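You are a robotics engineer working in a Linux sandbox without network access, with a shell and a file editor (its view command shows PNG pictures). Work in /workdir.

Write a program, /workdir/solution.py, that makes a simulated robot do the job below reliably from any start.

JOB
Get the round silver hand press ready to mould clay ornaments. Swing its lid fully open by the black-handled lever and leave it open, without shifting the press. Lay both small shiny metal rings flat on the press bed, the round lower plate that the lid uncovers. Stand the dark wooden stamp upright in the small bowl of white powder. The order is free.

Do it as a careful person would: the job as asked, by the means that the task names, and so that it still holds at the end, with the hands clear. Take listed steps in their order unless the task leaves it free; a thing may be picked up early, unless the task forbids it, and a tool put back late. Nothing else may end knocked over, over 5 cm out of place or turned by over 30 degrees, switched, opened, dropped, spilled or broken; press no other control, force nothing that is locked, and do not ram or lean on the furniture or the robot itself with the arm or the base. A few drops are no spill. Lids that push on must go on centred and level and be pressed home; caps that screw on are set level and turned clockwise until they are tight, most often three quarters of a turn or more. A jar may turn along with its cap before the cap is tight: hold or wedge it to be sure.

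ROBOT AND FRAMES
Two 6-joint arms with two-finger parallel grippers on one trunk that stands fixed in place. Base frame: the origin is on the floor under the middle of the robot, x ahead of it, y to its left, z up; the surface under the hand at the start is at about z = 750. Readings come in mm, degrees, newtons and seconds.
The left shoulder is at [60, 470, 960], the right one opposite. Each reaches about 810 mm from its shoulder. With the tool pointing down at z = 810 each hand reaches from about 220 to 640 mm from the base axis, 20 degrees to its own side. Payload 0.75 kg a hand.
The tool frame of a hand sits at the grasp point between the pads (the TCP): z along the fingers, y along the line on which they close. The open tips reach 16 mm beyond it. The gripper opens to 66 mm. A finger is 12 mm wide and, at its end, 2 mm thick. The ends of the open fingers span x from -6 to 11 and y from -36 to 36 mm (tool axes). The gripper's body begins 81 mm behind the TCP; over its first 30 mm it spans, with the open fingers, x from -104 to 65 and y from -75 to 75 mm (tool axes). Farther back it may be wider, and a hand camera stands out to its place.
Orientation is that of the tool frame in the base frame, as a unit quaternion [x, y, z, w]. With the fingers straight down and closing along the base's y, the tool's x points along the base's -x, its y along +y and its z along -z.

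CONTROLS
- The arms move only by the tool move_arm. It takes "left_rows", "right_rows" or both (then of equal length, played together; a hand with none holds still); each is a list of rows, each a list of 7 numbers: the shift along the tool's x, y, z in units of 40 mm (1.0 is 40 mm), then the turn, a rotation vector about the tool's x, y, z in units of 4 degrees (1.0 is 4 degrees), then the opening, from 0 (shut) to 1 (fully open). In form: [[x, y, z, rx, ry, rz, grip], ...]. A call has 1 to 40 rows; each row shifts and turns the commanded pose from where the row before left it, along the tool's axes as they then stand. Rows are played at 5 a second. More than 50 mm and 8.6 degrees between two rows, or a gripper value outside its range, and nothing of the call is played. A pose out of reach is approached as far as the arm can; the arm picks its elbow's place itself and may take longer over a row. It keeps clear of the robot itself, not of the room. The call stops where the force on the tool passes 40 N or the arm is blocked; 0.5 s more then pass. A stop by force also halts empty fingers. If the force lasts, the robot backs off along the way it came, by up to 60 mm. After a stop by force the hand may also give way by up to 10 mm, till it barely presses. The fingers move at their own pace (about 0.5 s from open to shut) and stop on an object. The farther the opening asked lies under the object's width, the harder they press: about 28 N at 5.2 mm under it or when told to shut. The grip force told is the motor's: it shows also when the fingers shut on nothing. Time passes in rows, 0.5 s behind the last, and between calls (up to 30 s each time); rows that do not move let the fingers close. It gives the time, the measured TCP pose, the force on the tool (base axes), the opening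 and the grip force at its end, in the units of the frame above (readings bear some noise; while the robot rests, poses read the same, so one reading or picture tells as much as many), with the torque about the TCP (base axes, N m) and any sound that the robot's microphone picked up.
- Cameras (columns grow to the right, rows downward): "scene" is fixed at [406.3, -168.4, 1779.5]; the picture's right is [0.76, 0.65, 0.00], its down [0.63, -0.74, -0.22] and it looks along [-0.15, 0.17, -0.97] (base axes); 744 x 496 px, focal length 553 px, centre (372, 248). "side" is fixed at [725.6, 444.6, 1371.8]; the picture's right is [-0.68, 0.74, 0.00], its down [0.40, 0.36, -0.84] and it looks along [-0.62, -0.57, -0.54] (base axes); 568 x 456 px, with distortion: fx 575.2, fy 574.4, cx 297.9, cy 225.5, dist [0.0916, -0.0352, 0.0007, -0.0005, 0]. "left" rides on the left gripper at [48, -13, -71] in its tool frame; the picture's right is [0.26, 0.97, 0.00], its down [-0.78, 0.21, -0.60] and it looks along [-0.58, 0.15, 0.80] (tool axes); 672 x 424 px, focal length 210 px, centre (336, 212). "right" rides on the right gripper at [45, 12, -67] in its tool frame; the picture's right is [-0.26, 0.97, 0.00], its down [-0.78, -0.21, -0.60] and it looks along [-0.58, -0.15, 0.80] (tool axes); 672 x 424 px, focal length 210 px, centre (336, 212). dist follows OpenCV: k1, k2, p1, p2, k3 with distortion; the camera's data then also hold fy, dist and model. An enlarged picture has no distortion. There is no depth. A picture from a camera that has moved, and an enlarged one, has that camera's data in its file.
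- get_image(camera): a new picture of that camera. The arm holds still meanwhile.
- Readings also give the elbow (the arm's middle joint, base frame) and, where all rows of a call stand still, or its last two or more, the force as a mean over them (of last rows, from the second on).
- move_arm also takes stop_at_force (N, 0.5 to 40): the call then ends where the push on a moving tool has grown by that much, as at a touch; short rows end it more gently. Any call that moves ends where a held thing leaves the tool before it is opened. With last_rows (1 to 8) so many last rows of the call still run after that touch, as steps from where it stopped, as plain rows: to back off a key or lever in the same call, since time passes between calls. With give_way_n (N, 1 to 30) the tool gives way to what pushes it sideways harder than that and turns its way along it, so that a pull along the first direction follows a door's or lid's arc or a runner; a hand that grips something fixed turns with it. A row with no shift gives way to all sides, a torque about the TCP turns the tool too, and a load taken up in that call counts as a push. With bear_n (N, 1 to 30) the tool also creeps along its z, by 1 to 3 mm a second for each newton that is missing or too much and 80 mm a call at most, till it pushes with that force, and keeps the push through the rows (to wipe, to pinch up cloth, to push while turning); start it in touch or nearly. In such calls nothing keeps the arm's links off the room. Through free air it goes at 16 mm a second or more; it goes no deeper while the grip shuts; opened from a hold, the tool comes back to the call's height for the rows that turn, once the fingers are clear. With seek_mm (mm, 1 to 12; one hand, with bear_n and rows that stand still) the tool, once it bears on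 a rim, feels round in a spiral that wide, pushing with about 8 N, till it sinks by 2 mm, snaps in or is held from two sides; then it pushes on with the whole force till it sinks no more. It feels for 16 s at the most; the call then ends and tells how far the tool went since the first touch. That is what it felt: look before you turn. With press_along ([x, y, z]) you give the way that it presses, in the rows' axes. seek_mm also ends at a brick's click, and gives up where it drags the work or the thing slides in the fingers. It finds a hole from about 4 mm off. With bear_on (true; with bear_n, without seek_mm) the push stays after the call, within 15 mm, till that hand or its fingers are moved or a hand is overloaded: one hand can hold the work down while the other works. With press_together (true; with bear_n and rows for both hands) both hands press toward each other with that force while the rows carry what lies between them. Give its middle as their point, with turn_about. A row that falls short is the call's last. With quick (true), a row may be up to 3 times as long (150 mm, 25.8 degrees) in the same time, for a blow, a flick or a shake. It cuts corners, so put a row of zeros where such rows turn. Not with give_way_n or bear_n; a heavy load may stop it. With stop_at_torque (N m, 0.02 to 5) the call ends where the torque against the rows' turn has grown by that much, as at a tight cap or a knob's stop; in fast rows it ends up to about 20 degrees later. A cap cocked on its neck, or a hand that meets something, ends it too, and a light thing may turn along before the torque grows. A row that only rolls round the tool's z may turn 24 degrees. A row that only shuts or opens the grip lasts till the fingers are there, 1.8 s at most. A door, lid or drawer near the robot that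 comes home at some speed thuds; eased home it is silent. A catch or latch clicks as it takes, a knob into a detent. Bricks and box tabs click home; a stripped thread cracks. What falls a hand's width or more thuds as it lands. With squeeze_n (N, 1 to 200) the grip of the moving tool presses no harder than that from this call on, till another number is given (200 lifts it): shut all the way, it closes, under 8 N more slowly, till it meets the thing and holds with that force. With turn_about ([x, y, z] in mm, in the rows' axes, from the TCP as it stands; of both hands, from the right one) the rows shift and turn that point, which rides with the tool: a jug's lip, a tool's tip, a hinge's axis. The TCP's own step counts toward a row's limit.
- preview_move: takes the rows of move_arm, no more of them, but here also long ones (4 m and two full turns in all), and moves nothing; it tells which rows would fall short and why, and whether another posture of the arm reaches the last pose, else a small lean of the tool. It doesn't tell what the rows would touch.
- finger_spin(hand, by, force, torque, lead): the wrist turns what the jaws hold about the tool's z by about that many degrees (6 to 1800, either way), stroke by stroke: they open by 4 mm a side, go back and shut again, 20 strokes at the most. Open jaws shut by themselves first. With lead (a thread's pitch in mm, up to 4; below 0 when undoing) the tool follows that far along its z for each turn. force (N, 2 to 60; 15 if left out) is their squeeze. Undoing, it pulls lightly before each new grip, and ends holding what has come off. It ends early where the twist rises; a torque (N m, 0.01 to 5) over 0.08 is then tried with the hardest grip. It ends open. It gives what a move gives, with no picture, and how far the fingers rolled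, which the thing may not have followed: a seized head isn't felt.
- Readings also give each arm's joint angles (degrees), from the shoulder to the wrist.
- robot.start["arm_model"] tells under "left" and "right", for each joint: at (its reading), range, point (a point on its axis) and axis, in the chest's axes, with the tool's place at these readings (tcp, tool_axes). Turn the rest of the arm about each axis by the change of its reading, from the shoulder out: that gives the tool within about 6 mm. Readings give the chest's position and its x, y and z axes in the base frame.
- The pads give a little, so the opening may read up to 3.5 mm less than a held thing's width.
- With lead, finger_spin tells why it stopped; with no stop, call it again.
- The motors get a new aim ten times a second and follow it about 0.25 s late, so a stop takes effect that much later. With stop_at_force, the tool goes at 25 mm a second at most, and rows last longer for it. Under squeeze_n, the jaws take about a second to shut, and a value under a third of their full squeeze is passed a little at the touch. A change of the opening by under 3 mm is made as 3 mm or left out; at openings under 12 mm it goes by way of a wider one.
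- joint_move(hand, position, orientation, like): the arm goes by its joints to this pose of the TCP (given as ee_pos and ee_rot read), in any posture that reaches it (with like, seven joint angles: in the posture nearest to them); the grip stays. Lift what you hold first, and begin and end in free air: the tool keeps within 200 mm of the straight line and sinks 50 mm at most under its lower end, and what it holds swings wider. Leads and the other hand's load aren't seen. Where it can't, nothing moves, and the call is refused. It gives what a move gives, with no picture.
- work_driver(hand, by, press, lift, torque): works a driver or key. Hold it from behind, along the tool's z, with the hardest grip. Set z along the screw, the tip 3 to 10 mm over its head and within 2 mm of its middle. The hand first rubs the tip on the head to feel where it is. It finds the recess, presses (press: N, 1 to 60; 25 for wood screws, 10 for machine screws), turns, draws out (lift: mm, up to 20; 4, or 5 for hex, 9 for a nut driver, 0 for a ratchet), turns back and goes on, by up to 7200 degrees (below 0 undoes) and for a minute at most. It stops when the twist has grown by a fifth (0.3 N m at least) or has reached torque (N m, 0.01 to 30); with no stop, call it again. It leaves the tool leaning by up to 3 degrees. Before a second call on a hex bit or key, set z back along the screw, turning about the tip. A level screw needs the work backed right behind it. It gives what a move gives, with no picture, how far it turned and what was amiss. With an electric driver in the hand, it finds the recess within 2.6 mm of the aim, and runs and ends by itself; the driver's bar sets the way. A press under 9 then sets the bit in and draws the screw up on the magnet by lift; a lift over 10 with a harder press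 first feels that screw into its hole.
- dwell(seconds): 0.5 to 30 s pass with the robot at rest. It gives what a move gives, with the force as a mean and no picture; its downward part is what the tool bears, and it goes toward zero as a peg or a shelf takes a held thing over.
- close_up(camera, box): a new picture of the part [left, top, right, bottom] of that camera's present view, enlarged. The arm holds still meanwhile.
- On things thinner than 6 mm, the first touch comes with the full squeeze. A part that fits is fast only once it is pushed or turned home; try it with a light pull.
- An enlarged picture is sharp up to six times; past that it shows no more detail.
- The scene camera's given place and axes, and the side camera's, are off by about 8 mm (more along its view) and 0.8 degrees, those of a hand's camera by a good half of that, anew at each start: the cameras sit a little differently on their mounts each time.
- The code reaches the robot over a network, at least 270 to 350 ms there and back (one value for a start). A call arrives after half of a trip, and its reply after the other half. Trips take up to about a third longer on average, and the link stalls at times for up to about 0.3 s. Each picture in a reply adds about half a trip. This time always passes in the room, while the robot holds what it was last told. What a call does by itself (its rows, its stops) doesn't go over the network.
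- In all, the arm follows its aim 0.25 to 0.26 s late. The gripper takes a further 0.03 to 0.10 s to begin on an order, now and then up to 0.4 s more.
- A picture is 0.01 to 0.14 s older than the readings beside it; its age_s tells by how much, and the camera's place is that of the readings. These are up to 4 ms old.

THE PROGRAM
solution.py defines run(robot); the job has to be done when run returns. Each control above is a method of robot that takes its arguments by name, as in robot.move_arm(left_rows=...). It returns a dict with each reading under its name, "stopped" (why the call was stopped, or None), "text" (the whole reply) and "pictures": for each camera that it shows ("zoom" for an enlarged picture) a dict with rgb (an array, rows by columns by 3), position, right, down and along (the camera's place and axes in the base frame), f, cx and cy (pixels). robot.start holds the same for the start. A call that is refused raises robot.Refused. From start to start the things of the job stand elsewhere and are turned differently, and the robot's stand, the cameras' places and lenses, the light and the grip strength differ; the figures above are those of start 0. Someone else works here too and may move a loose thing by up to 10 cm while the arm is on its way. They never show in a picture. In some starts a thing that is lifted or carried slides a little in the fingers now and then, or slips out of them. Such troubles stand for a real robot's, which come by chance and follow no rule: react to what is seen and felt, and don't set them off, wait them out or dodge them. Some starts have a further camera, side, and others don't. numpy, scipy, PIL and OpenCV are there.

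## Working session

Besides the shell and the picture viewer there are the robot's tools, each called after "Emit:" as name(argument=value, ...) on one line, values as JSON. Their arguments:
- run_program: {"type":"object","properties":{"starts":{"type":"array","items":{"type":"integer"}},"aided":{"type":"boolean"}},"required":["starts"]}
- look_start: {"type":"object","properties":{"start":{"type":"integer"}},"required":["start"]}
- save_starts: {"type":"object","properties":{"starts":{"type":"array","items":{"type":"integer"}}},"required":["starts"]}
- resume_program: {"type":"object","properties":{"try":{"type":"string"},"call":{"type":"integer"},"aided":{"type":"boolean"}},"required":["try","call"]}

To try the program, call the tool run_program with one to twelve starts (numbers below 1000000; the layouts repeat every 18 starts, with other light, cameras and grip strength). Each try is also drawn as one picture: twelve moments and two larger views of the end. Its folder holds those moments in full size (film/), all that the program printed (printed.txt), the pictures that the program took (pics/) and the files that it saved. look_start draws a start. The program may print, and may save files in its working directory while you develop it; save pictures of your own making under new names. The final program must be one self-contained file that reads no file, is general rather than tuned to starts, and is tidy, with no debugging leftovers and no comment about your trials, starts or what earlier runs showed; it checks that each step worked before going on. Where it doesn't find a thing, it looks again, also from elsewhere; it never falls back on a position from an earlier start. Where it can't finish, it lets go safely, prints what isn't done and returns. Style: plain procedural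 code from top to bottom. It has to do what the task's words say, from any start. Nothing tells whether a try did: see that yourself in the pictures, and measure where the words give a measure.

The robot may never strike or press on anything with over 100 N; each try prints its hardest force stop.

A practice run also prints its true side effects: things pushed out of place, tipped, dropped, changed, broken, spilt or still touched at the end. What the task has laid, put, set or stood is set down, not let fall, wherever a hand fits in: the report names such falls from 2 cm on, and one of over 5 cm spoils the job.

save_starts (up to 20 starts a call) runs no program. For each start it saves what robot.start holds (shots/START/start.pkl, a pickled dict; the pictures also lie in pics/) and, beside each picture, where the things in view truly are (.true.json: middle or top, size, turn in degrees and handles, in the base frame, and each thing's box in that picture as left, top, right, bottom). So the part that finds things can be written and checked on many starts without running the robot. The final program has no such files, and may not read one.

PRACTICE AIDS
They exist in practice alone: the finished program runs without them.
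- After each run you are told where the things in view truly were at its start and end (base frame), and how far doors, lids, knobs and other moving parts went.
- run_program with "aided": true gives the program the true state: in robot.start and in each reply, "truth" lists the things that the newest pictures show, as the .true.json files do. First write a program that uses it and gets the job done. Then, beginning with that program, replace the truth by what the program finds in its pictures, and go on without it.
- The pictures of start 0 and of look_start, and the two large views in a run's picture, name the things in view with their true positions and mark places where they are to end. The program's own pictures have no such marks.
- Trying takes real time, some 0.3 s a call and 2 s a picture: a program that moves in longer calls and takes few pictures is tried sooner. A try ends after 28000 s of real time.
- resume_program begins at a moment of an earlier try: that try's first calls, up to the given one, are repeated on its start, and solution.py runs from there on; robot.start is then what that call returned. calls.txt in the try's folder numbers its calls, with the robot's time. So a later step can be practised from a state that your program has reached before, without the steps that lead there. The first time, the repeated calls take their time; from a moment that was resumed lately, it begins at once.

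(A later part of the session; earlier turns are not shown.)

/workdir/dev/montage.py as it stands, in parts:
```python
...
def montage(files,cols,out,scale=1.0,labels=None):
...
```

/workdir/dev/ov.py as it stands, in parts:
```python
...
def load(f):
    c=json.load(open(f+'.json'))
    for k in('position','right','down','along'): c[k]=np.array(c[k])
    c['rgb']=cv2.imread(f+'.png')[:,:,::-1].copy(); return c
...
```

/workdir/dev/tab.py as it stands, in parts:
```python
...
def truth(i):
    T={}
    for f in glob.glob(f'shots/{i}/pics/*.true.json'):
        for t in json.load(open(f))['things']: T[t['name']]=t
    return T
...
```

```bash
cd /workdir; ls; ls dev runs; cat dev/base.py; cat dev/kin.py
```

```text
dev
pics
runs
shots
solution.py
start0
dev:
V.pkl
base.py
fingerfit.py
fingerfit2.py
kin.py
m1.png
m2.png
montage.py
ov.py
pnp.py
pnp2.py
shape.py
tab.py

runs:
002_start0
003_start2
003_start3
004_start0
005_start0
005_start1
005_start12
import numpy as np, cv2, pickle, time
from scipy.spatial.transform import Rotation as Rot
np.set_printoptions(precision=1,suppress=True,linewidth=200)
def pose(r,h): return np.array(r[h+'_ee_pos'],float), Rot.from_quat(r[h+'_ee_rot']).as_matrix()
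def frame(az,tilt,roll=0):
    # az: heading (deg) toward which the fingers lean; tilt from straight down; roll about tool z
    R0=np.array([[-1,0,0],[0,1,0],[0,0,-1.]])
    return Rot.from_euler('z',az,degrees=True).as_matrix()@Rot.from_euler('y',-tilt,degrees=True).as_matrix()@R0@Rot.from_euler('z',roll,degrees=True).as_matrix()
def rows_to(p0,R0,p1,R1,g,step=30,turn=7,n=None):
    rv=Rot.from_matrix(R0.T@R1).as_rotvec()
    n=n or max(1,int(np.ceil(max(np.linalg.norm(p1-p0)/step,np.degrees(np.linalg.norm(rv))/turn))))
    rows=[];R=R0
    for i in range(n):
        rows.append([*(R.T@(p1-p0)/n/40),*(np.degrees(rv)/n/4),g]); R=R@Rot.from_rotvec(rv/n).as_matrix()
    return [[float(v) for v in r] for r in rows]
def proj(c,P):
    d=np.asarray(P,float)-c['position']; z=d@c['along']
    return np.stack([c['cx']+c['f']*(d@c['right'])/z,c['cy']+c['f']*(d@c['down'])/z],-1)
class Arm:
    def __init__(s,robot):
        s.robot=robot; s.last=robot.start; s.cmd={h:pose(robot.start,h) for h in('left','right')}; s.g={'left':1,'right':1}; s.T={}; s.log=[]; s.upd(robot.start)
    def upd(s,r):
        for t in r.get('truth',[]): s.T[t['name']]=t
    def go(s,h,p,R,g=None,quiet=False,**k):
        p=np.array(p,float); g=s.g[h] if g is None else g; s.g[h]=g
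        rows=rows_to(*s.cmd[h],p,R,g,step=k.pop('step',30),turn=k.pop('turn',7),n=k.pop('n',None))+[[0,0,0,0,0,0,g]]*k.pop('rest',0)
        r=s.robot.move_arm(**{h+'_rows':rows},**k); s.cmd[h]=(p,R); s.last=r
        q,Q=pose(r,h)
        if not quiet: print(h,'cmd',p,'err',q-p,np.degrees(Rot.from_matrix(Q@R.T).as_rotvec()),'F',r[h+'_ft_force'],'op',r[h+'_opening'],r[h+'_gripper_force'],r['stopped'],'t',r['time'],[l for l in r['text'].split('\n') if 'sound' in l or 'hear' in l])
        return r
    def settle(s,h,p,R,n=3,tol=1.5):
        for i in range(n):
            e=np.array(p)-pose(s.last,h)[0]
            if np.linalg.norm(e)<tol: break
            s.go(h,s.cmd[h][0]+e,R)
    def pic(s,cam,box=None):
        r=s.robot.close_up(camera=cam,box=box) if box else s.robot.get_image(camera=cam)
        s.upd(r); c=r['pictures']['zoom' if box else cam]
        s.log.append((cam,{k:v for k,v in s.last.items() if k not in('pictures','truth')},dict(s.cmd),c,dict(s.T))); return c
import sys; sys.path.insert(0,'dev')
from base import *
s=pickle.load(open('shots/0/start.pkl','rb'))
def fk(m,q):
    M=np.eye(3); t=np.zeros(3)
    for a,p,d in zip(m['axis'],m['point'],np.radians(np.array(q)-m['at'])):
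        R=Rot.from_rotvec(np.array(a)*d).as_matrix(); p=np.array(p)
        t=t+M@(p-R@p); M=M@R
    return M@m['tcp']+t+[0,0,960], M@np.array(m['tool_axes']).T
if __name__=='__main__':
  for h in('left','right'):
    m=s['arm_model'][h]
    print(h,fk(m,m['at']),pose(s,h))
    print(fk(m,[0,0,0,90,0,0,0])); print(fk(m,[0,0,0,90,0,90,0])); print(fk(m,[0,0,0,2,0,0,0]))
  print(fk(s['arm_model']['right'],[30.7, 25.1, 0.0, 105.4, 39.9, 42.4, -88.2]),np.array([410,-165,850])+[-3.2,1.6,-12.3])
  print(fk(s['arm_model']['right'],[71.3, 47.1, 0.0, 50.8, -0.5, 69.5, 0.2]),np.array([256,101,912])+[-1.3,-2.3,-27.8])
```

```bash
cd /workdir; cat dev/fingerfit2.py; cat dev/fingerfit.py; cat dev/shape.py; cat dev/ov.py; cat dev/pnp.py; cat dev/tab.py; cat dev/montage.py
```

```text
import sys; sys.path.insert(0,'dev')
import fingerfit as F
from fingerfit import *
from scipy.sparse import lil_matrix
def outline(m,g,s):
    xo,yo,xa,za,ya,xb,zb,xi,y0,yb,yi,k=m
    g=33+(g-33)*k
    return np.array([[xo,s*(g+yo),-14],[xa,s*(g+ya),za],[xa,s*(g+y0),za],[xb,s*(g+yb),zb],[xi,s*(g+yi),-30]])
F.outline=outline
m0=np.array([13,15.5,6.5,16,1.7,-3.5,16,-20.,0.3,0.3,4.8,1]); NM=len(m0)
V=[];X=[]
for k,run in enumerate(('003_start2','003_start3')):
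    for h,r,c in pickle.load(open(f'runs/{run}/fingers.pkl','rb')):
        if r[h+'_opening']>30: V.append((2*k+(h=='right'),r[h+'_opening']/2,toolcam(c,r,h)))
X=[[-1,2,-7,0,0,0],[1,-3,-7,0,0,0],[2,5,-6,0,0,0],[-4,-3,3,0,0,0]]
def coarse(c,m):
    P,D=pts(m,33); L=ndi.gaussian_filter(np.minimum(c['rgb'].max(2),130).astype(float),2)
    rng=np.random.default_rng(0); mu=np.zeros(3); C=np.diag([7,6,9.])**2
    u=proj(c,P); t=proj(c,P+1e-3*D)-u; t/=np.linalg.norm(t,axis=1)[:,None]; n=np.stack([t[:,1],-t[:,0]],1)
    for it in range(8):
        xs=rng.multivariate_normal(mu,C,4000 if it==0 else 600); u=proj(c,P[None]-xs[:,None])-.5
        f=lambda q:ndi.map_coordinates(L,[q[...,1],q[...,0]],order=1,mode='nearest')
        s=(f(u+3*n)-f(u-3*n)).mean(1); e=xs[np.argsort(-s)[:30]]; mu=e.mean(0); C=np.cov(e.T)*1.5
    return mu
for i in range(18):
    s=pickle.load(open(f'shots/{i}/start.pkl','rb'))
    for h in('left','right'):
        c=toolcam(s['pictures'][h],s,h); V.append((len(X),33,c)); X.append([*coarse(c,m0),0,0,0])
X=np.array(X,float); m=m0.copy(); NC=len(X)
for reach in(8,6,5,3,2,2):
    S=[snap(mv(c,X[i]),*pts(m,g),reach*c['f']/210) for i,g,c in V]
    def res(z):
        m=z[:NM];X=z[NM:].reshape(NC,6); out=[(m-m0)/[20,20,3,.05,1,3,3,20,3,3,5,.0001],(X/[8,8,8,.4,.4,.4]).ravel()]
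        for (i,g,c),(q,n,ok) in zip(V,S):
            e=(((proj(mv(c,X[i]),pts(m,g)[0])-q)*n).sum(1)*ok)*210/c['f']/(reach/5)
            out.append(np.sign(e)*np.sqrt(np.log1p(e*e)))
        return np.concatenate(out)
    J=lil_matrix((NM+NC*6+104*len(V),NM+NC*6)); J[:,:NM]=1; J.setdiag(1)
    for k,(i,g,c) in enumerate(V): J[NM+NC*6+104*k:NM+NC*6+104*k+104,NM+6*i:NM+6*i+6]=1
    r=least_squares(res,np.r_[m,X.ravel()],jac_sparsity=J,max_nfev=25,x_scale='jac'); m=r.x[:NM];X=r.x[NM:].reshape(NC,6)
    print(reach,np.round(m,2).tolist(),np.median(abs(r.fun))*reach/5,flush=True)
print(X); print(X[4:].mean(0),X[4:].std(0), X[4::2].mean(0),X[5::2].mean(0))
ims=[]
for i,g,c in V:
    im=(255*(c['rgb'][:,:,::-1]/255.)**.55).astype('uint8').copy()
    for s in(-1,1): draw(im,mv(c,X[i]),outline(m,g,s))
    ims.append(im)
montage(ims[6:12]+ims[24:34],4,'dev/m1.png',.75)
import sys; sys.path.insert(0,'dev')
from ov import *
from scipy import ndimage as ndi
from scipy.optimize import least_squares
def toolcam(c,r,h):
    p,R=pose(r,h); d=dict(c); d['position']=R.T@(c['position']-p)
    for k in('right','down','along'): d[k]=R.T@c[k]
    return d
def outline(m,g,s):
    xo,yo,xa,za,ya,xb,zb,xi=m
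    return np.array([[xo,s*(g+yo),-14],[xa,s*(g+ya),za],[xa,s*g,za],[xb,s*g,zb],[xi,s*g,-30]])
def pts(m,g):
    P=[];D=[]
    for s in(-1,1):
        o=outline(m,g,s)
        for a,b,n in((0,1,20),(2,3,8),(3,4,24)):
            t=np.linspace(.08,.92,n)[:,None]; P.append(o[a]+t*(o[b]-o[a])); D.append(np.tile(-s*(o[b]-o[a]),(n,1)))
    return np.vstack(P),np.vstack(D)
def mv(c,x):
    d=dict(c); d['position']=c['position']+x[:3]; R=Rot.from_rotvec(np.radians(x[3:6])).as_matrix()
    for k in('right','down','along'): d[k]=R@c[k]
    return d
def snap(c,P,D,reach):
    L=ndi.gaussian_filter(np.log(c['rgb'].astype(float).max(2)+30),.7)
    u=proj(c,P); t=proj(c,P+1e-3*D)-u; t/=np.linalg.norm(t,axis=1)[:,None]; n=np.stack([t[:,1],-t[:,0]],1)
    o=np.arange(-reach,reach+.01,.25); q=u[:,None]+o[None,:,None]*n[:,None]-.5
    v=ndi.map_coordinates(np.exp(L),[q[...,1],q[...,0]],order=1,mode='nearest'); g=np.gradient(ndi.gaussian_filter1d(v,2,axis=1),axis=1)
    k=g.argmax(1); ok=(g.max(1)>1.5)&(u>3).all(1)&(u<np.array(L.shape[::-1])-3).all(1)
    return u+o[k][:,None]*n,n,ok
m0=np.array([12,14,6,16,1,-6,16,-6.])
if __name__=='__main__':
    V=[]
    for k,run in enumerate(('003_start2','003_start3')):
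        for h,r,c in pickle.load(open(f'runs/{run}/fingers.pkl','rb')):
            if r[h+'_opening']>45: V.append((2*k+(h=='right'),r[h+'_opening']/2,toolcam(c,r,h)))
    X=np.zeros((4,6)); m=m0.copy()
    for reach in(25,20,12,8,5,3,2,2):
        S=[snap(mv(c,X[i]),*pts(m,g),reach*c['f']/210) for i,g,c in V]
        def res(z):
            m=z[:8];X=z[8:].reshape(4,6); out=[(m-m0)/[20,20,3,.01,1,3,3,20],(X/[8,8,8,.4,.4,.4]).ravel()]
            for (i,g,c),(q,n,ok) in zip(V,S):
                out.append((((proj(mv(c,X[i]),pts(m,g)[0])-q)*n).sum(1)*ok)*210/c['f']*2)
            return np.concatenate(out)
        r=least_squares(res,np.r_[m,X.ravel()],loss='cauchy',f_scale=max(1,reach/3)); m=r.x[:8];X=r.x[8:].reshape(4,6)
        print(reach,np.round(m,2).tolist(),np.median(abs(r.fun))/2)
    print(np.round(X,2).tolist())
    ims=[]
    for i,g,c in V:
        im=(255*(c['rgb'][:,:,::-1]/255.)**.55).astype('uint8').copy()
        for s in(-1,1): draw(im,mv(c,X[i]),outline(m,g,s))
        ims.append(im)
    montage(ims,4,'dev/m1.png',.75)
import sys; sys.path.insert(0,'dev')
from pnp import *
from fingerfit import toolcam
from scipy.sparse import lil_matrix
names='rs rm zr rl zl hy0 hz0 hy1 hz1 hr'.split()
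s0=np.array([20.3,27.3,24.5,80,37,-108,55,-182,65,10.])
def parts(T,s,c):
    b=np.array(T['press bed']['top'],float); o=b-[410,40,771]; b[2]=750; out=[]
    def cc(ctr,r,n,kind):
        a=np.linspace(0,2*np.pi,n,endpoint=False); e=np.stack([np.cos(a),np.sin(a),0*a],1)
        out.append((np.array(ctr)+r*e,e,kind))
    cc([*T['small ring form']['centre'][:2],750+s[2]],s[0],30,'ridge')
    cc([*T['middle ring form']['centre'][:2],750+s[2]],s[1],30,'ridge')
    cc(b+[0,0,s[4]],s[3],60,'lid')
    N=np.array([[482,-42,751],[499,-362,751],[768,-348,751],[751,-28,751.]])+o
    for i in range(4):
        P=np.linspace(N[i],N[(i+1)%4],22)[1:-1]; d=N[(i+1)%4]-N[i]; d/=np.linalg.norm(d)
        out.append((P,np.tile([d[1],-d[0],0],(20,1)),'paper'))
    A=b+[0,s[5],s[6]];B=b+[0,s[7],s[8]]; ax=(B-A)/np.linalg.norm(B-A)
    v=c['position']-A; v-=ax*(v@ax); dist=np.linalg.norm(v); v/=dist; w=np.cross(ax,v); k=s[9]/dist
    for sg in(-1,1):
        e=v*k+sg*w*np.sqrt(1-k*k); out.append((np.linspace(A,B,14)[1:-1]+s[9]*e,np.tile(e,(12,1)),'dark'))
    for E,sg in((A,-1),(B,1)):
        front=(c['position']-E)@ax*sg>0
        a=np.array([-1.2,-.9,.9,1.2] if sg<0 else np.linspace(-1.2,1.2,8)); e=(-1 if front else 1)*np.cos(a)[:,None]*v+np.sin(a)[:,None]*w
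        out.append((E+s[9]*e,sg*ax+0*e,'dark'))
    P=np.vstack([p for p,e,k in out]); E=np.vstack([e for p,e,k in out]); K=np.concatenate([[k]*len(p) for p,e,k in out])
    D=np.vstack([np.gradient(p,axis=0) for p,e,k in out])
    return P,E,D,K
def prep(c):
    im=ndi.gaussian_filter(c['rgb'].astype(np.float32),(.6,.6,0)); c['warm']=(im[...,0]-im[...,2])/(im.sum(2)/3+25); c['lum']=im.max(2); c['blue']=im[...,2]
    dk=ndi.binary_opening(c['lum']<75,iterations=2); lab,n=ndi.label(dk); keep=np.unique(lab[-1]); c['fing']=ndi.binary_dilation(np.isin(lab,keep[keep>0]),iterations=4)
def snap(c,T,s,reach):
    P,E,D,K=parts(T,s,c); u=proj(c,P); t=proj(c,P+1e-3*D)-u; t/=np.linalg.norm(t,axis=1)[:,None]; n=np.stack([t[:,1],-t[:,0]],1)
    n*=np.sign(((proj(c,P+1e-3*E)-u)*n).sum(1))[:,None]
    o=np.arange(-reach,reach+.01,.25); q=u[:,None]+o[None,:,None]*n[:,None]-.5
    f=lambda im,d=0:ndi.map_coordinates(im,[q[...,1]+d*n[:,1:],q[...,0]+d*n[:,:1]],order=1,mode='nearest')
    g=np.zeros(q.shape[:2])
    for k,v in(('ridge',np.minimum(f(c['warm'],2.5),f(c['warm'],-2.5))-f(c['warm'])),('lid',(f(c['blue'],-.7)-f(c['blue'],.7))/150),('paper',(f(c['blue'],-.7)-f(c['blue'],.7))/150),('dark',(f(c['lum'],.7)-f(c['lum'],-.7))/150)): g[K==k]=v[K==k]
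    k=g.argmax(1); ok=(g.max(1)>.12)&(u>3).all(1)&(u<np.array(c['lum'].shape[::-1])-3).all(1)&((P-c['position'])@c['along']>30)
    ui=np.clip(u.astype(int),0,np.array(c['lum'].shape[::-1])-1); ok&=~c['fing'][ui[:,1],ui[:,0]]
    return u+o[k][:,None]*n,n,ok
def polish(c,T,x,s,reaches=(8,5,3,2)):
    for reach in reaches:
        q,n,ok=snap(moved(c,x),T,s,reach)
        def res(x):
            d=moved(c,x); return np.r_[((proj(d,parts(T,s,d)[0])-q)*n).sum(1)[ok],x/[300,300,300,100,100,100]]
        r=least_squares(res,x,loss='cauchy',f_scale=reach/5); x=r.x
    return x,ok.sum(),np.median(abs(r.fun)),np.sqrt(np.diag(np.linalg.inv(r.jac.T@r.jac+1e-9*np.eye(6))))*.5
if __name__=='__main__':
    V=[]
    for st in(0,1,12):
        T=truth(st); prev={}
        for cam,r,cmd,c,_ in pickle.load(open(f'runs/005_start{st}/log.pkl','rb')):
            if cam not in('left','right'): continue
            prep(c); sc,x=fit(c,T,prev.get(cam),6); x,n,med,sd=polish(c,T,x,s0)
            good=n>70 and med<.5 and np.abs(x[:3]).max()<40 and np.abs(x[3:]).max()<12
            print(st,cam,r[cam+'_joint angles'],x,n,round(med,2),sd,good,flush=True)
            if good: prev[cam]=x; V.append((st,cam,r,c,x))
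    pickle.dump(V,open('dev/V.pkl','wb'))
import sys,json; sys.path.insert(0,'dev')
from base import *; from montage import *; from tab import truth
def load(f):
    c=json.load(open(f+'.json'))
    for k in('position','right','down','along'): c[k]=np.array(c[k])
    c['rgb']=cv2.imread(f+'.png')[:,:,::-1].copy(); return c
def circ(c,r,n=48):
    a=np.linspace(0,2*np.pi,n); return np.array(c)+r*np.stack([np.cos(a),np.sin(a),0*a],1)
def draw(im,c,P,col=(0,255,0)):
    P=np.array(P,float)
    if ((P-c['position'])@c['along']).min()<5: return
    cv2.polylines(im,[np.round((proj(c,P)-.5)*16).astype(np.int32)],False,col,1,cv2.LINE_AA,4)
def overlay(c,T):
    im=c['rgb'][:,:,::-1].copy()
    for n,r,z in(('small ring form',21,775),('middle ring form',28,775),('flower clay stamp',17,760),('flower clay stamp',7,797),('chalk powder bowl',53,787)):
        draw(im,c,circ([*T[n]['centre'][:2],z],r))
    b=T['press bed']['top']; draw(im,c,circ([b[0],b[1],789],80))
    h=np.array(T['press lid']['handles'][0]); draw(im,c,[h-[0,37,-5],h+[0,37,-5]])
    return im
if __name__=='__main__':
    T=truth(0); d='runs/002_start0/pics/'
    montage([overlay(load(d+'%03d_right'%i),T) for i in (18,20,24,26,30,32,36,38,42,44,46,51)],3,'dev/m2.png',1)
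import sys,json; sys.path.insert(0,'dev')
from ov import *
from scipy.optimize import least_squares, minimize
from scipy import ndimage as ndi
def moved(c,x):
    R=Rot.from_rotvec(np.radians(x[3:6])).as_matrix(); d=dict(c)
    d['position']=c['position']+x[:3]
    for k in('right','down','along'): d[k]=R@c[k]
    return d
def model(T):
    cs=[]
    b=np.array(T['press bed']['top']); o=b-[410,40,771]
    cs.append(circ([*T['small ring form']['centre'][:2],775],20.5,40))
    cs.append(circ([*T['middle ring form']['centre'][:2],775],27.5,40))
    cs.append(circ([*T['chalk bowl']['top'][:2],786],52.5,50))
    cs.append(circ([b[0],b[1],788],80,60))
    N=np.array([[482,-42,751],[499,-362,751],[768,-348,751],[751,-28,751.]])+o
    for i in range(4): cs.append(np.linspace(N[i],N[(i+1)%4],25))
    P=np.vstack([c[:-1]/2+c[1:]/2 for c in cs]); D=np.vstack([np.diff(c,axis=0) for c in cs])
    return cs,P,D
def fit(c,T,x0=None,tries=12):
    cs,P,D=model(T)
    im=np.log(c['rgb'].astype(np.float32)+20); f=im[...,2]-im[...,0]
    dark=ndi.binary_dilation(ndi.binary_opening(c['rgb'].max(2)<75,iterations=3),iterations=5)
    H,W=f.shape
    def maps(s):
        g=ndi.gaussian_filter(f,1.0); gx=ndi.sobel(g,1)/8; gy=ndi.sobel(g,0)/8
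        m=np.hypot(gx,gy)+1e-6; w=np.minimum(m,.12)/.12*~dark
        return [ndi.gaussian_filter(w*a,s) for a in(gx*gx/m**2,2*gx*gy/m**2,gy*gy/m**2)]
    def sc(x,M):
        d=moved(c,x); ok=(P-d['position'])@d['along']>30
        u=proj(d,P[ok])-.5; t=proj(d,P[ok]+D[ok]*.01)-.5-u; L=np.linalg.norm(t,axis=1); t/=L[:,None]
        v=[ndi.map_coordinates(m,[u[:,1],u[:,0]],order=1) for m in M]
        return -np.sum(v[0]*t[:,1]**2-v[1]*t[:,0]*t[:,1]+v[2]*t[:,0]**2)
    Ms=[maps(s) for s in(5,2.5,.8)]; rng=np.random.default_rng(0); best=[]
    S=np.array([10,10,10,3,3,3.])
    for k in range(tries):
        x=(np.zeros(6) if x0 is None else x0)+(k>0)*rng.normal(size=6)*S
        for M in Ms: r=minimize(lambda y:sc(y*S,M),x/S,method='BFGS',options=dict(eps=1e-2,maxiter=40)); x=r.x*S
        best.append((r.fun,x))
    best.sort(key=lambda b:b[0]); return best[0]
if __name__=='__main__':
    T=truth(0); d='runs/002_start0/pics/'; ims=[]
    for i in (0,18,20,24,26,30,32,36,38,42,44,51):
        c=load(d+'%03d_right'%i); s,x=fit(c,T,np.array([0,0,15,0,0,0.]))
        print(i,c['position'],round(s,1),x)
        im=c['rgb'][:,:,::-1].copy()
        for q in model(T)[0]: draw(im,moved(c,x),q)
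        ims.append(im)
    montage(ims,3,'dev/m2.png',1)
import json,pickle,glob,sys,numpy as np
def truth(i):
    T={}
    for f in glob.glob(f'shots/{i}/pics/*.true.json'):
        for t in json.load(open(f))['things']: T[t['name']]=t
    return T
if __name__=='__main__':
  for i in sorted(int(d.split('/')[1]) for d in glob.glob('shots/*')):
    T=truth(i); s=pickle.load(open(f'shots/{i}/start.pkl','rb'))
    print(i,list(s['pictures']),'L',s['left_ee_pos'],s['left_ee_rot'],'R',s['right_ee_pos'],s['right_ee_rot'],'chest',s['chest position'],s['arm_model']['left']['point'][1],s['arm_model']['right']['point'][1])
    p=s['pictures']['scene']; print('   scene',p['position'],p['along'],p['f'],p['rgb'].shape, p.get('dist'), [ (c,s['pictures'][c]['f'],s['pictures'][c]['rgb'].shape,s['pictures'][c].get('dist')) for c in ('left','right')])
    for n,t in sorted(T.items()):
        print('     ',n,{k:v for k,v in t.items() if k not in('name','box','moves','tilt')})
import cv2, numpy as np, sys
def montage(files,cols,out,scale=1.0,labels=None):
    ims=[]
    for i,f in enumerate(files):
        im=cv2.imread(f) if isinstance(f,str) else f
        if im is None: im=np.zeros((100,100,3),np.uint8)
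        im=cv2.resize(im,None,fx=scale,fy=scale,interpolation=cv2.INTER_AREA if scale<1 else cv2.INTER_CUBIC)
        if labels: cv2.putText(im,str(labels[i]),(5,20),0,0.6,(0,255,0),2)
        ims.append(im)
    H=max(i.shape[0] for i in ims);W=max(i.shape[1] for i in ims)
    rows=(len(ims)+cols-1)//cols
    M=np.zeros((rows*H,cols*W,3),np.uint8)
    for k,im in enumerate(ims):
        M[k//cols*H:k//cols*H+im.shape[0],k%cols*W:k%cols*W+im.shape[1]]=im
    cv2.imwrite(out,M)
```

View /workdir/start0/pics/000_side.png

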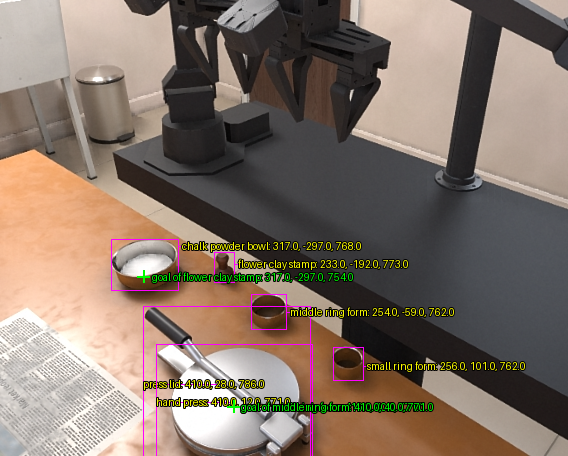

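```bash
cd /workdir; python3 - <<'E'
import sys; sys.path.insert(0,'dev')
from ov import *
montage([f'shots/{i}/pics/'+[f for f in __import__('os').listdir(f'shots/{i}/pics') if f.endswith('scene.png')][0] for i in range(9)],3,'dev/m1.png',.8,list(range(9)))
for i in range(18):
    T=truth(i); b=np.array(T['press bed']['top'])
    print(i,b,*[ (n[:6],np.array(T[n].get('centre',T[n].get('top')))[:2]) for n in('small ring form','middle ring form','flower clay stamp','chalk bowl') if n in T])
print(json.dumps(truth(0),indent=0)[:10].replace('\n',''))
for n,t in truth(0).items(): print(t)
s=pickle.load(open('shots/0/start.pkl','rb')); print(s['arm_model'])
E
```

```text
0 [410.  40. 771.] ('small ', array([256., 101.])) ('middle', array([254., -59.])) ('flower', array([ 233., -192.])) ('chalk ', array([ 317., -297.]))
1 [410.  90. 771.] ('small ', array([230.,  14.])) ('middle', array([244., 100.])) ('flower', array([ 410., -162.])) ('chalk ', array([ 419., -257.]))
2 [410.  90. 771.] ('small ', array([242.,  56.])) ('middle', array([252., -26.])) ('flower', array([ 323., -180.])) ('chalk ', array([ 316., -291.]))
3 [460. -10. 771.] ('small ', array([305.,   2.])) ('middle', array([ 318., -125.])) ('flower', array([ 289., -231.])) ('chalk ', array([ 395., -379.]))
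4 [410.  40. 771.] ('small ', array([264.,  23.])) ('middle', array([254., -95.])) ('flower', array([ 406., -209.])) ('chalk ', array([ 381., -382.]))
5 [410. -10. 771.] ('small ', array([236.,  92.])) ('middle', array([262., -83.])) ('flower', array([ 265., -317.])) ('chalk ', array([ 385., -392.]))
6 [460.  40. 771.] ('small ', array([295.,  38.])) ('middle', array([ 331., -182.])) ('flower', array([ 425., -249.])) ('chalk ', array([ 385., -362.]))
7 [410. -10. 771.] ('small ', array([286., -70.])) ('middle', array([ 241., -163.])) ('flower', array([ 332., -210.])) ('chalk ', array([ 379., -338.]))
8 [410.  90. 771.] ('small ', array([256., 145.])) ('middle', array([276., -62.])) ('flower', array([ 282., -199.])) ('chalk ', array([ 416., -300.]))
9 [410. -10. 771.] ('small ', array([275., -82.])) ('middle', array([ 236., -178.])) ('flower', array([ 321., -226.])) ('chalk ', array([ 301., -371.]))
10 [460.  90. 771.] ('small ', array([281.,  44.])) ('middle', array([ 309., -145.])) ('flower', array([280., -55.])) ('chalk ', array([ 435., -333.]))
11 [410.  40. 771.] ('small ', array([232.,  10.])) ('middle', array([275., -93.])) ('flower', array([ 324., -233.])) ('chalk ', array([ 381., -344.]))
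12 [460.  40. 771.] ('small ', array([314.,  82.])) ('middle', array([295., -36.])) ('flower', array([ 333., -186.])) ('chalk ', array([ 366., -291.]))
13 [410. -10. 771.] ('small ', array([246.,  53.])) ('middle', array([ 259., -188.])) ('flower', array([ 271., -360.])) ('chalk ', array([ 407., -394.]))
14 [460.  90. 771.] ('small ', array([323.,  91.])) ('middle', array([300., -23.])) ('flower', array([ 302., -114.])) ('chalk ', array([ 384., -248.]))
15 [410.  40. 771.] ('small ', array([254.,  -9.])) ('middle', array([283., -79.])) ('flower', array([ 233., -192.])) ('chalk ', array([ 353., -255.]))
16 [410. -10. 771.] ('small ', array([244.,  28.])) ('middle', array([259., -78.])) ('flower', array([ 296., -221.])) ('chalk ', array([ 394., -391.]))
17 [460. -10. 771.] ('small ', array([320.,  89.])) ('middle', array([ 327., -260.])) ('flower', array([ 351., -386.])) ('chalk ', array([ 441., -247.]))
{"press l
{'name': 'press lid', 'centre': [410.0, 28.0, 786.0], 'handles': [[410.0, -105.0, 810.0]], 'moves': 'turns', 'axis': [-1.0, 0.0, 0.0], 'pivot': [410.0, 135.0, 784.0], 'now': -0.0, 'shut_open': [0.0, 105.0], 'box': [253, 120, 373, 197]}
{'name': 'small ring form', 'centre': [256.0, 101.0, 762.0], 'size': [42.0, 42.0, 25.0], 'yaw': -167.0, 'tilt': 0, 'foot_top_z': [750.0, 775.0], 'box': [358, 68, 383, 97]}
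{'name': 'press bed', 'top': [410.0, 40.0, 771.0], 'size': [110.0, 110.0], 'yaw': 0.0}
{'name': 'middle ring form', 'centre': [254.0, -59.0, 762.0], 'size': [56.0, 56.0, 25.0], 'yaw': -120.0, 'tilt': 0, 'foot_top_z': [750.0, 775.0], 'box': [258, 39, 295, 81]}
{'name': 'flower clay stamp', 'centre': [233.0, -192.0, 773.0], 'size': [34.0, 34.0, 47.0], 'yaw': 11.0, 'tilt': 0, 'foot_top_z': [750.0, 797.0], 'box': [173, 12, 207, 41]}
{'name': 'chalk bowl', 'top': [317.0, -297.0, 754.0], 'size': [65.0, 65.0], 'yaw': 106.0}
{'name': 'hand press', 'centre': [410.0, 12.0, 771.0], 'size': [164.0, 264.0, 42.0], 'yaw': 0.0, 'tilt': 0, 'foot_top_z': [750.0, 792.0], 'box': [248, 118, 375, 187]}
{'name': 'chalk powder bowl', 'centre': [317.0, -297.0, 768.0], 'size': [108.0, 105.0, 37.0], 'yaw': 106.0, 'tilt': 0, 'foot_top_z': [750.0, 787.0], 'box': [93, 33, 175, 112]}
{'left': {'at': [61.16, 28.84, 0.0, 34.98, -0.05, 116.94, 60.98], 'range': [[-175.0, 175.0], [-104.0, 70.0], [0.0, 0.0], [2.0, 178.0], [-175.0, 175.0], [-105.0, 126.0], [-175.0, 175.0]], 'point': [[60.0, 470.0, -48.0], [60.0, 470.0, 0.0], [60.0, 470.0, 0.0], [155.0, 297.6, 234.1], [241.5, 140.3, 322.3], [284.8, 61.7, 366.5], [284.2, 63.0, 261.7]], 'axis': [[0.0, 0.0, -1.0], [0.876, 0.4824, 0.0], [0.0, 0.0, 0.0], [0.876, 0.4824, 0.0], [-0.4329, 0.7861, -0.4412], [0.8758, 0.4827, 0.0008], [0.0058, -0.012, 0.9999]], 'slides': [False, False, False, False, False, False, False], 'tcp': [283.7, 64.1, 166.7], 'tool_axes': [[-1.0, 0.002, 0.005], [0.0021, 0.9999, 0.012], [-0.005, 0.012, -0.9999]]}, 'right': {'at': [59.77, 11.64, 0.0, 61.81, -0.02, 107.08, 59.77], 'range': [[-175.0, 175.0], [-104.0, 70.0], [0.0, 0.0], [2.0, 178.0], [-175.0, 175.0], [-105.0, 126.0], [-175.0, 175.0]], 'point': [[60.0, -470.0, -48.1], [60.0, -470.0, 0.0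], [60.0, -470.0, 0.0], [119.8, -367.3, 281.8], [216.3, -201.7, 338.8], [264.6, -118.9, 367.3], [264.1, -119.7, 262.5]], 'axis': [[0.0, 0.0, 1.0], [-0.864, 0.5034, 0.0], [0.0, 0.0, 0.0], [-0.864, 0.5034, 0.0], [0.4826, 0.8282, 0.2849], [-0.864, 0.5035, -0.0003], [-0.0044, -0.008, -1.0]], 'slides': [False, False, False, False, False, False, False], 'tcp': [263.8, -120.5, 167.6], 'tool_axes': [[-1.0, 0.0009, 0.0036], [0.0009, 1.0, -0.0081], [-0.0036, -0.008, -1.0]]}}
```

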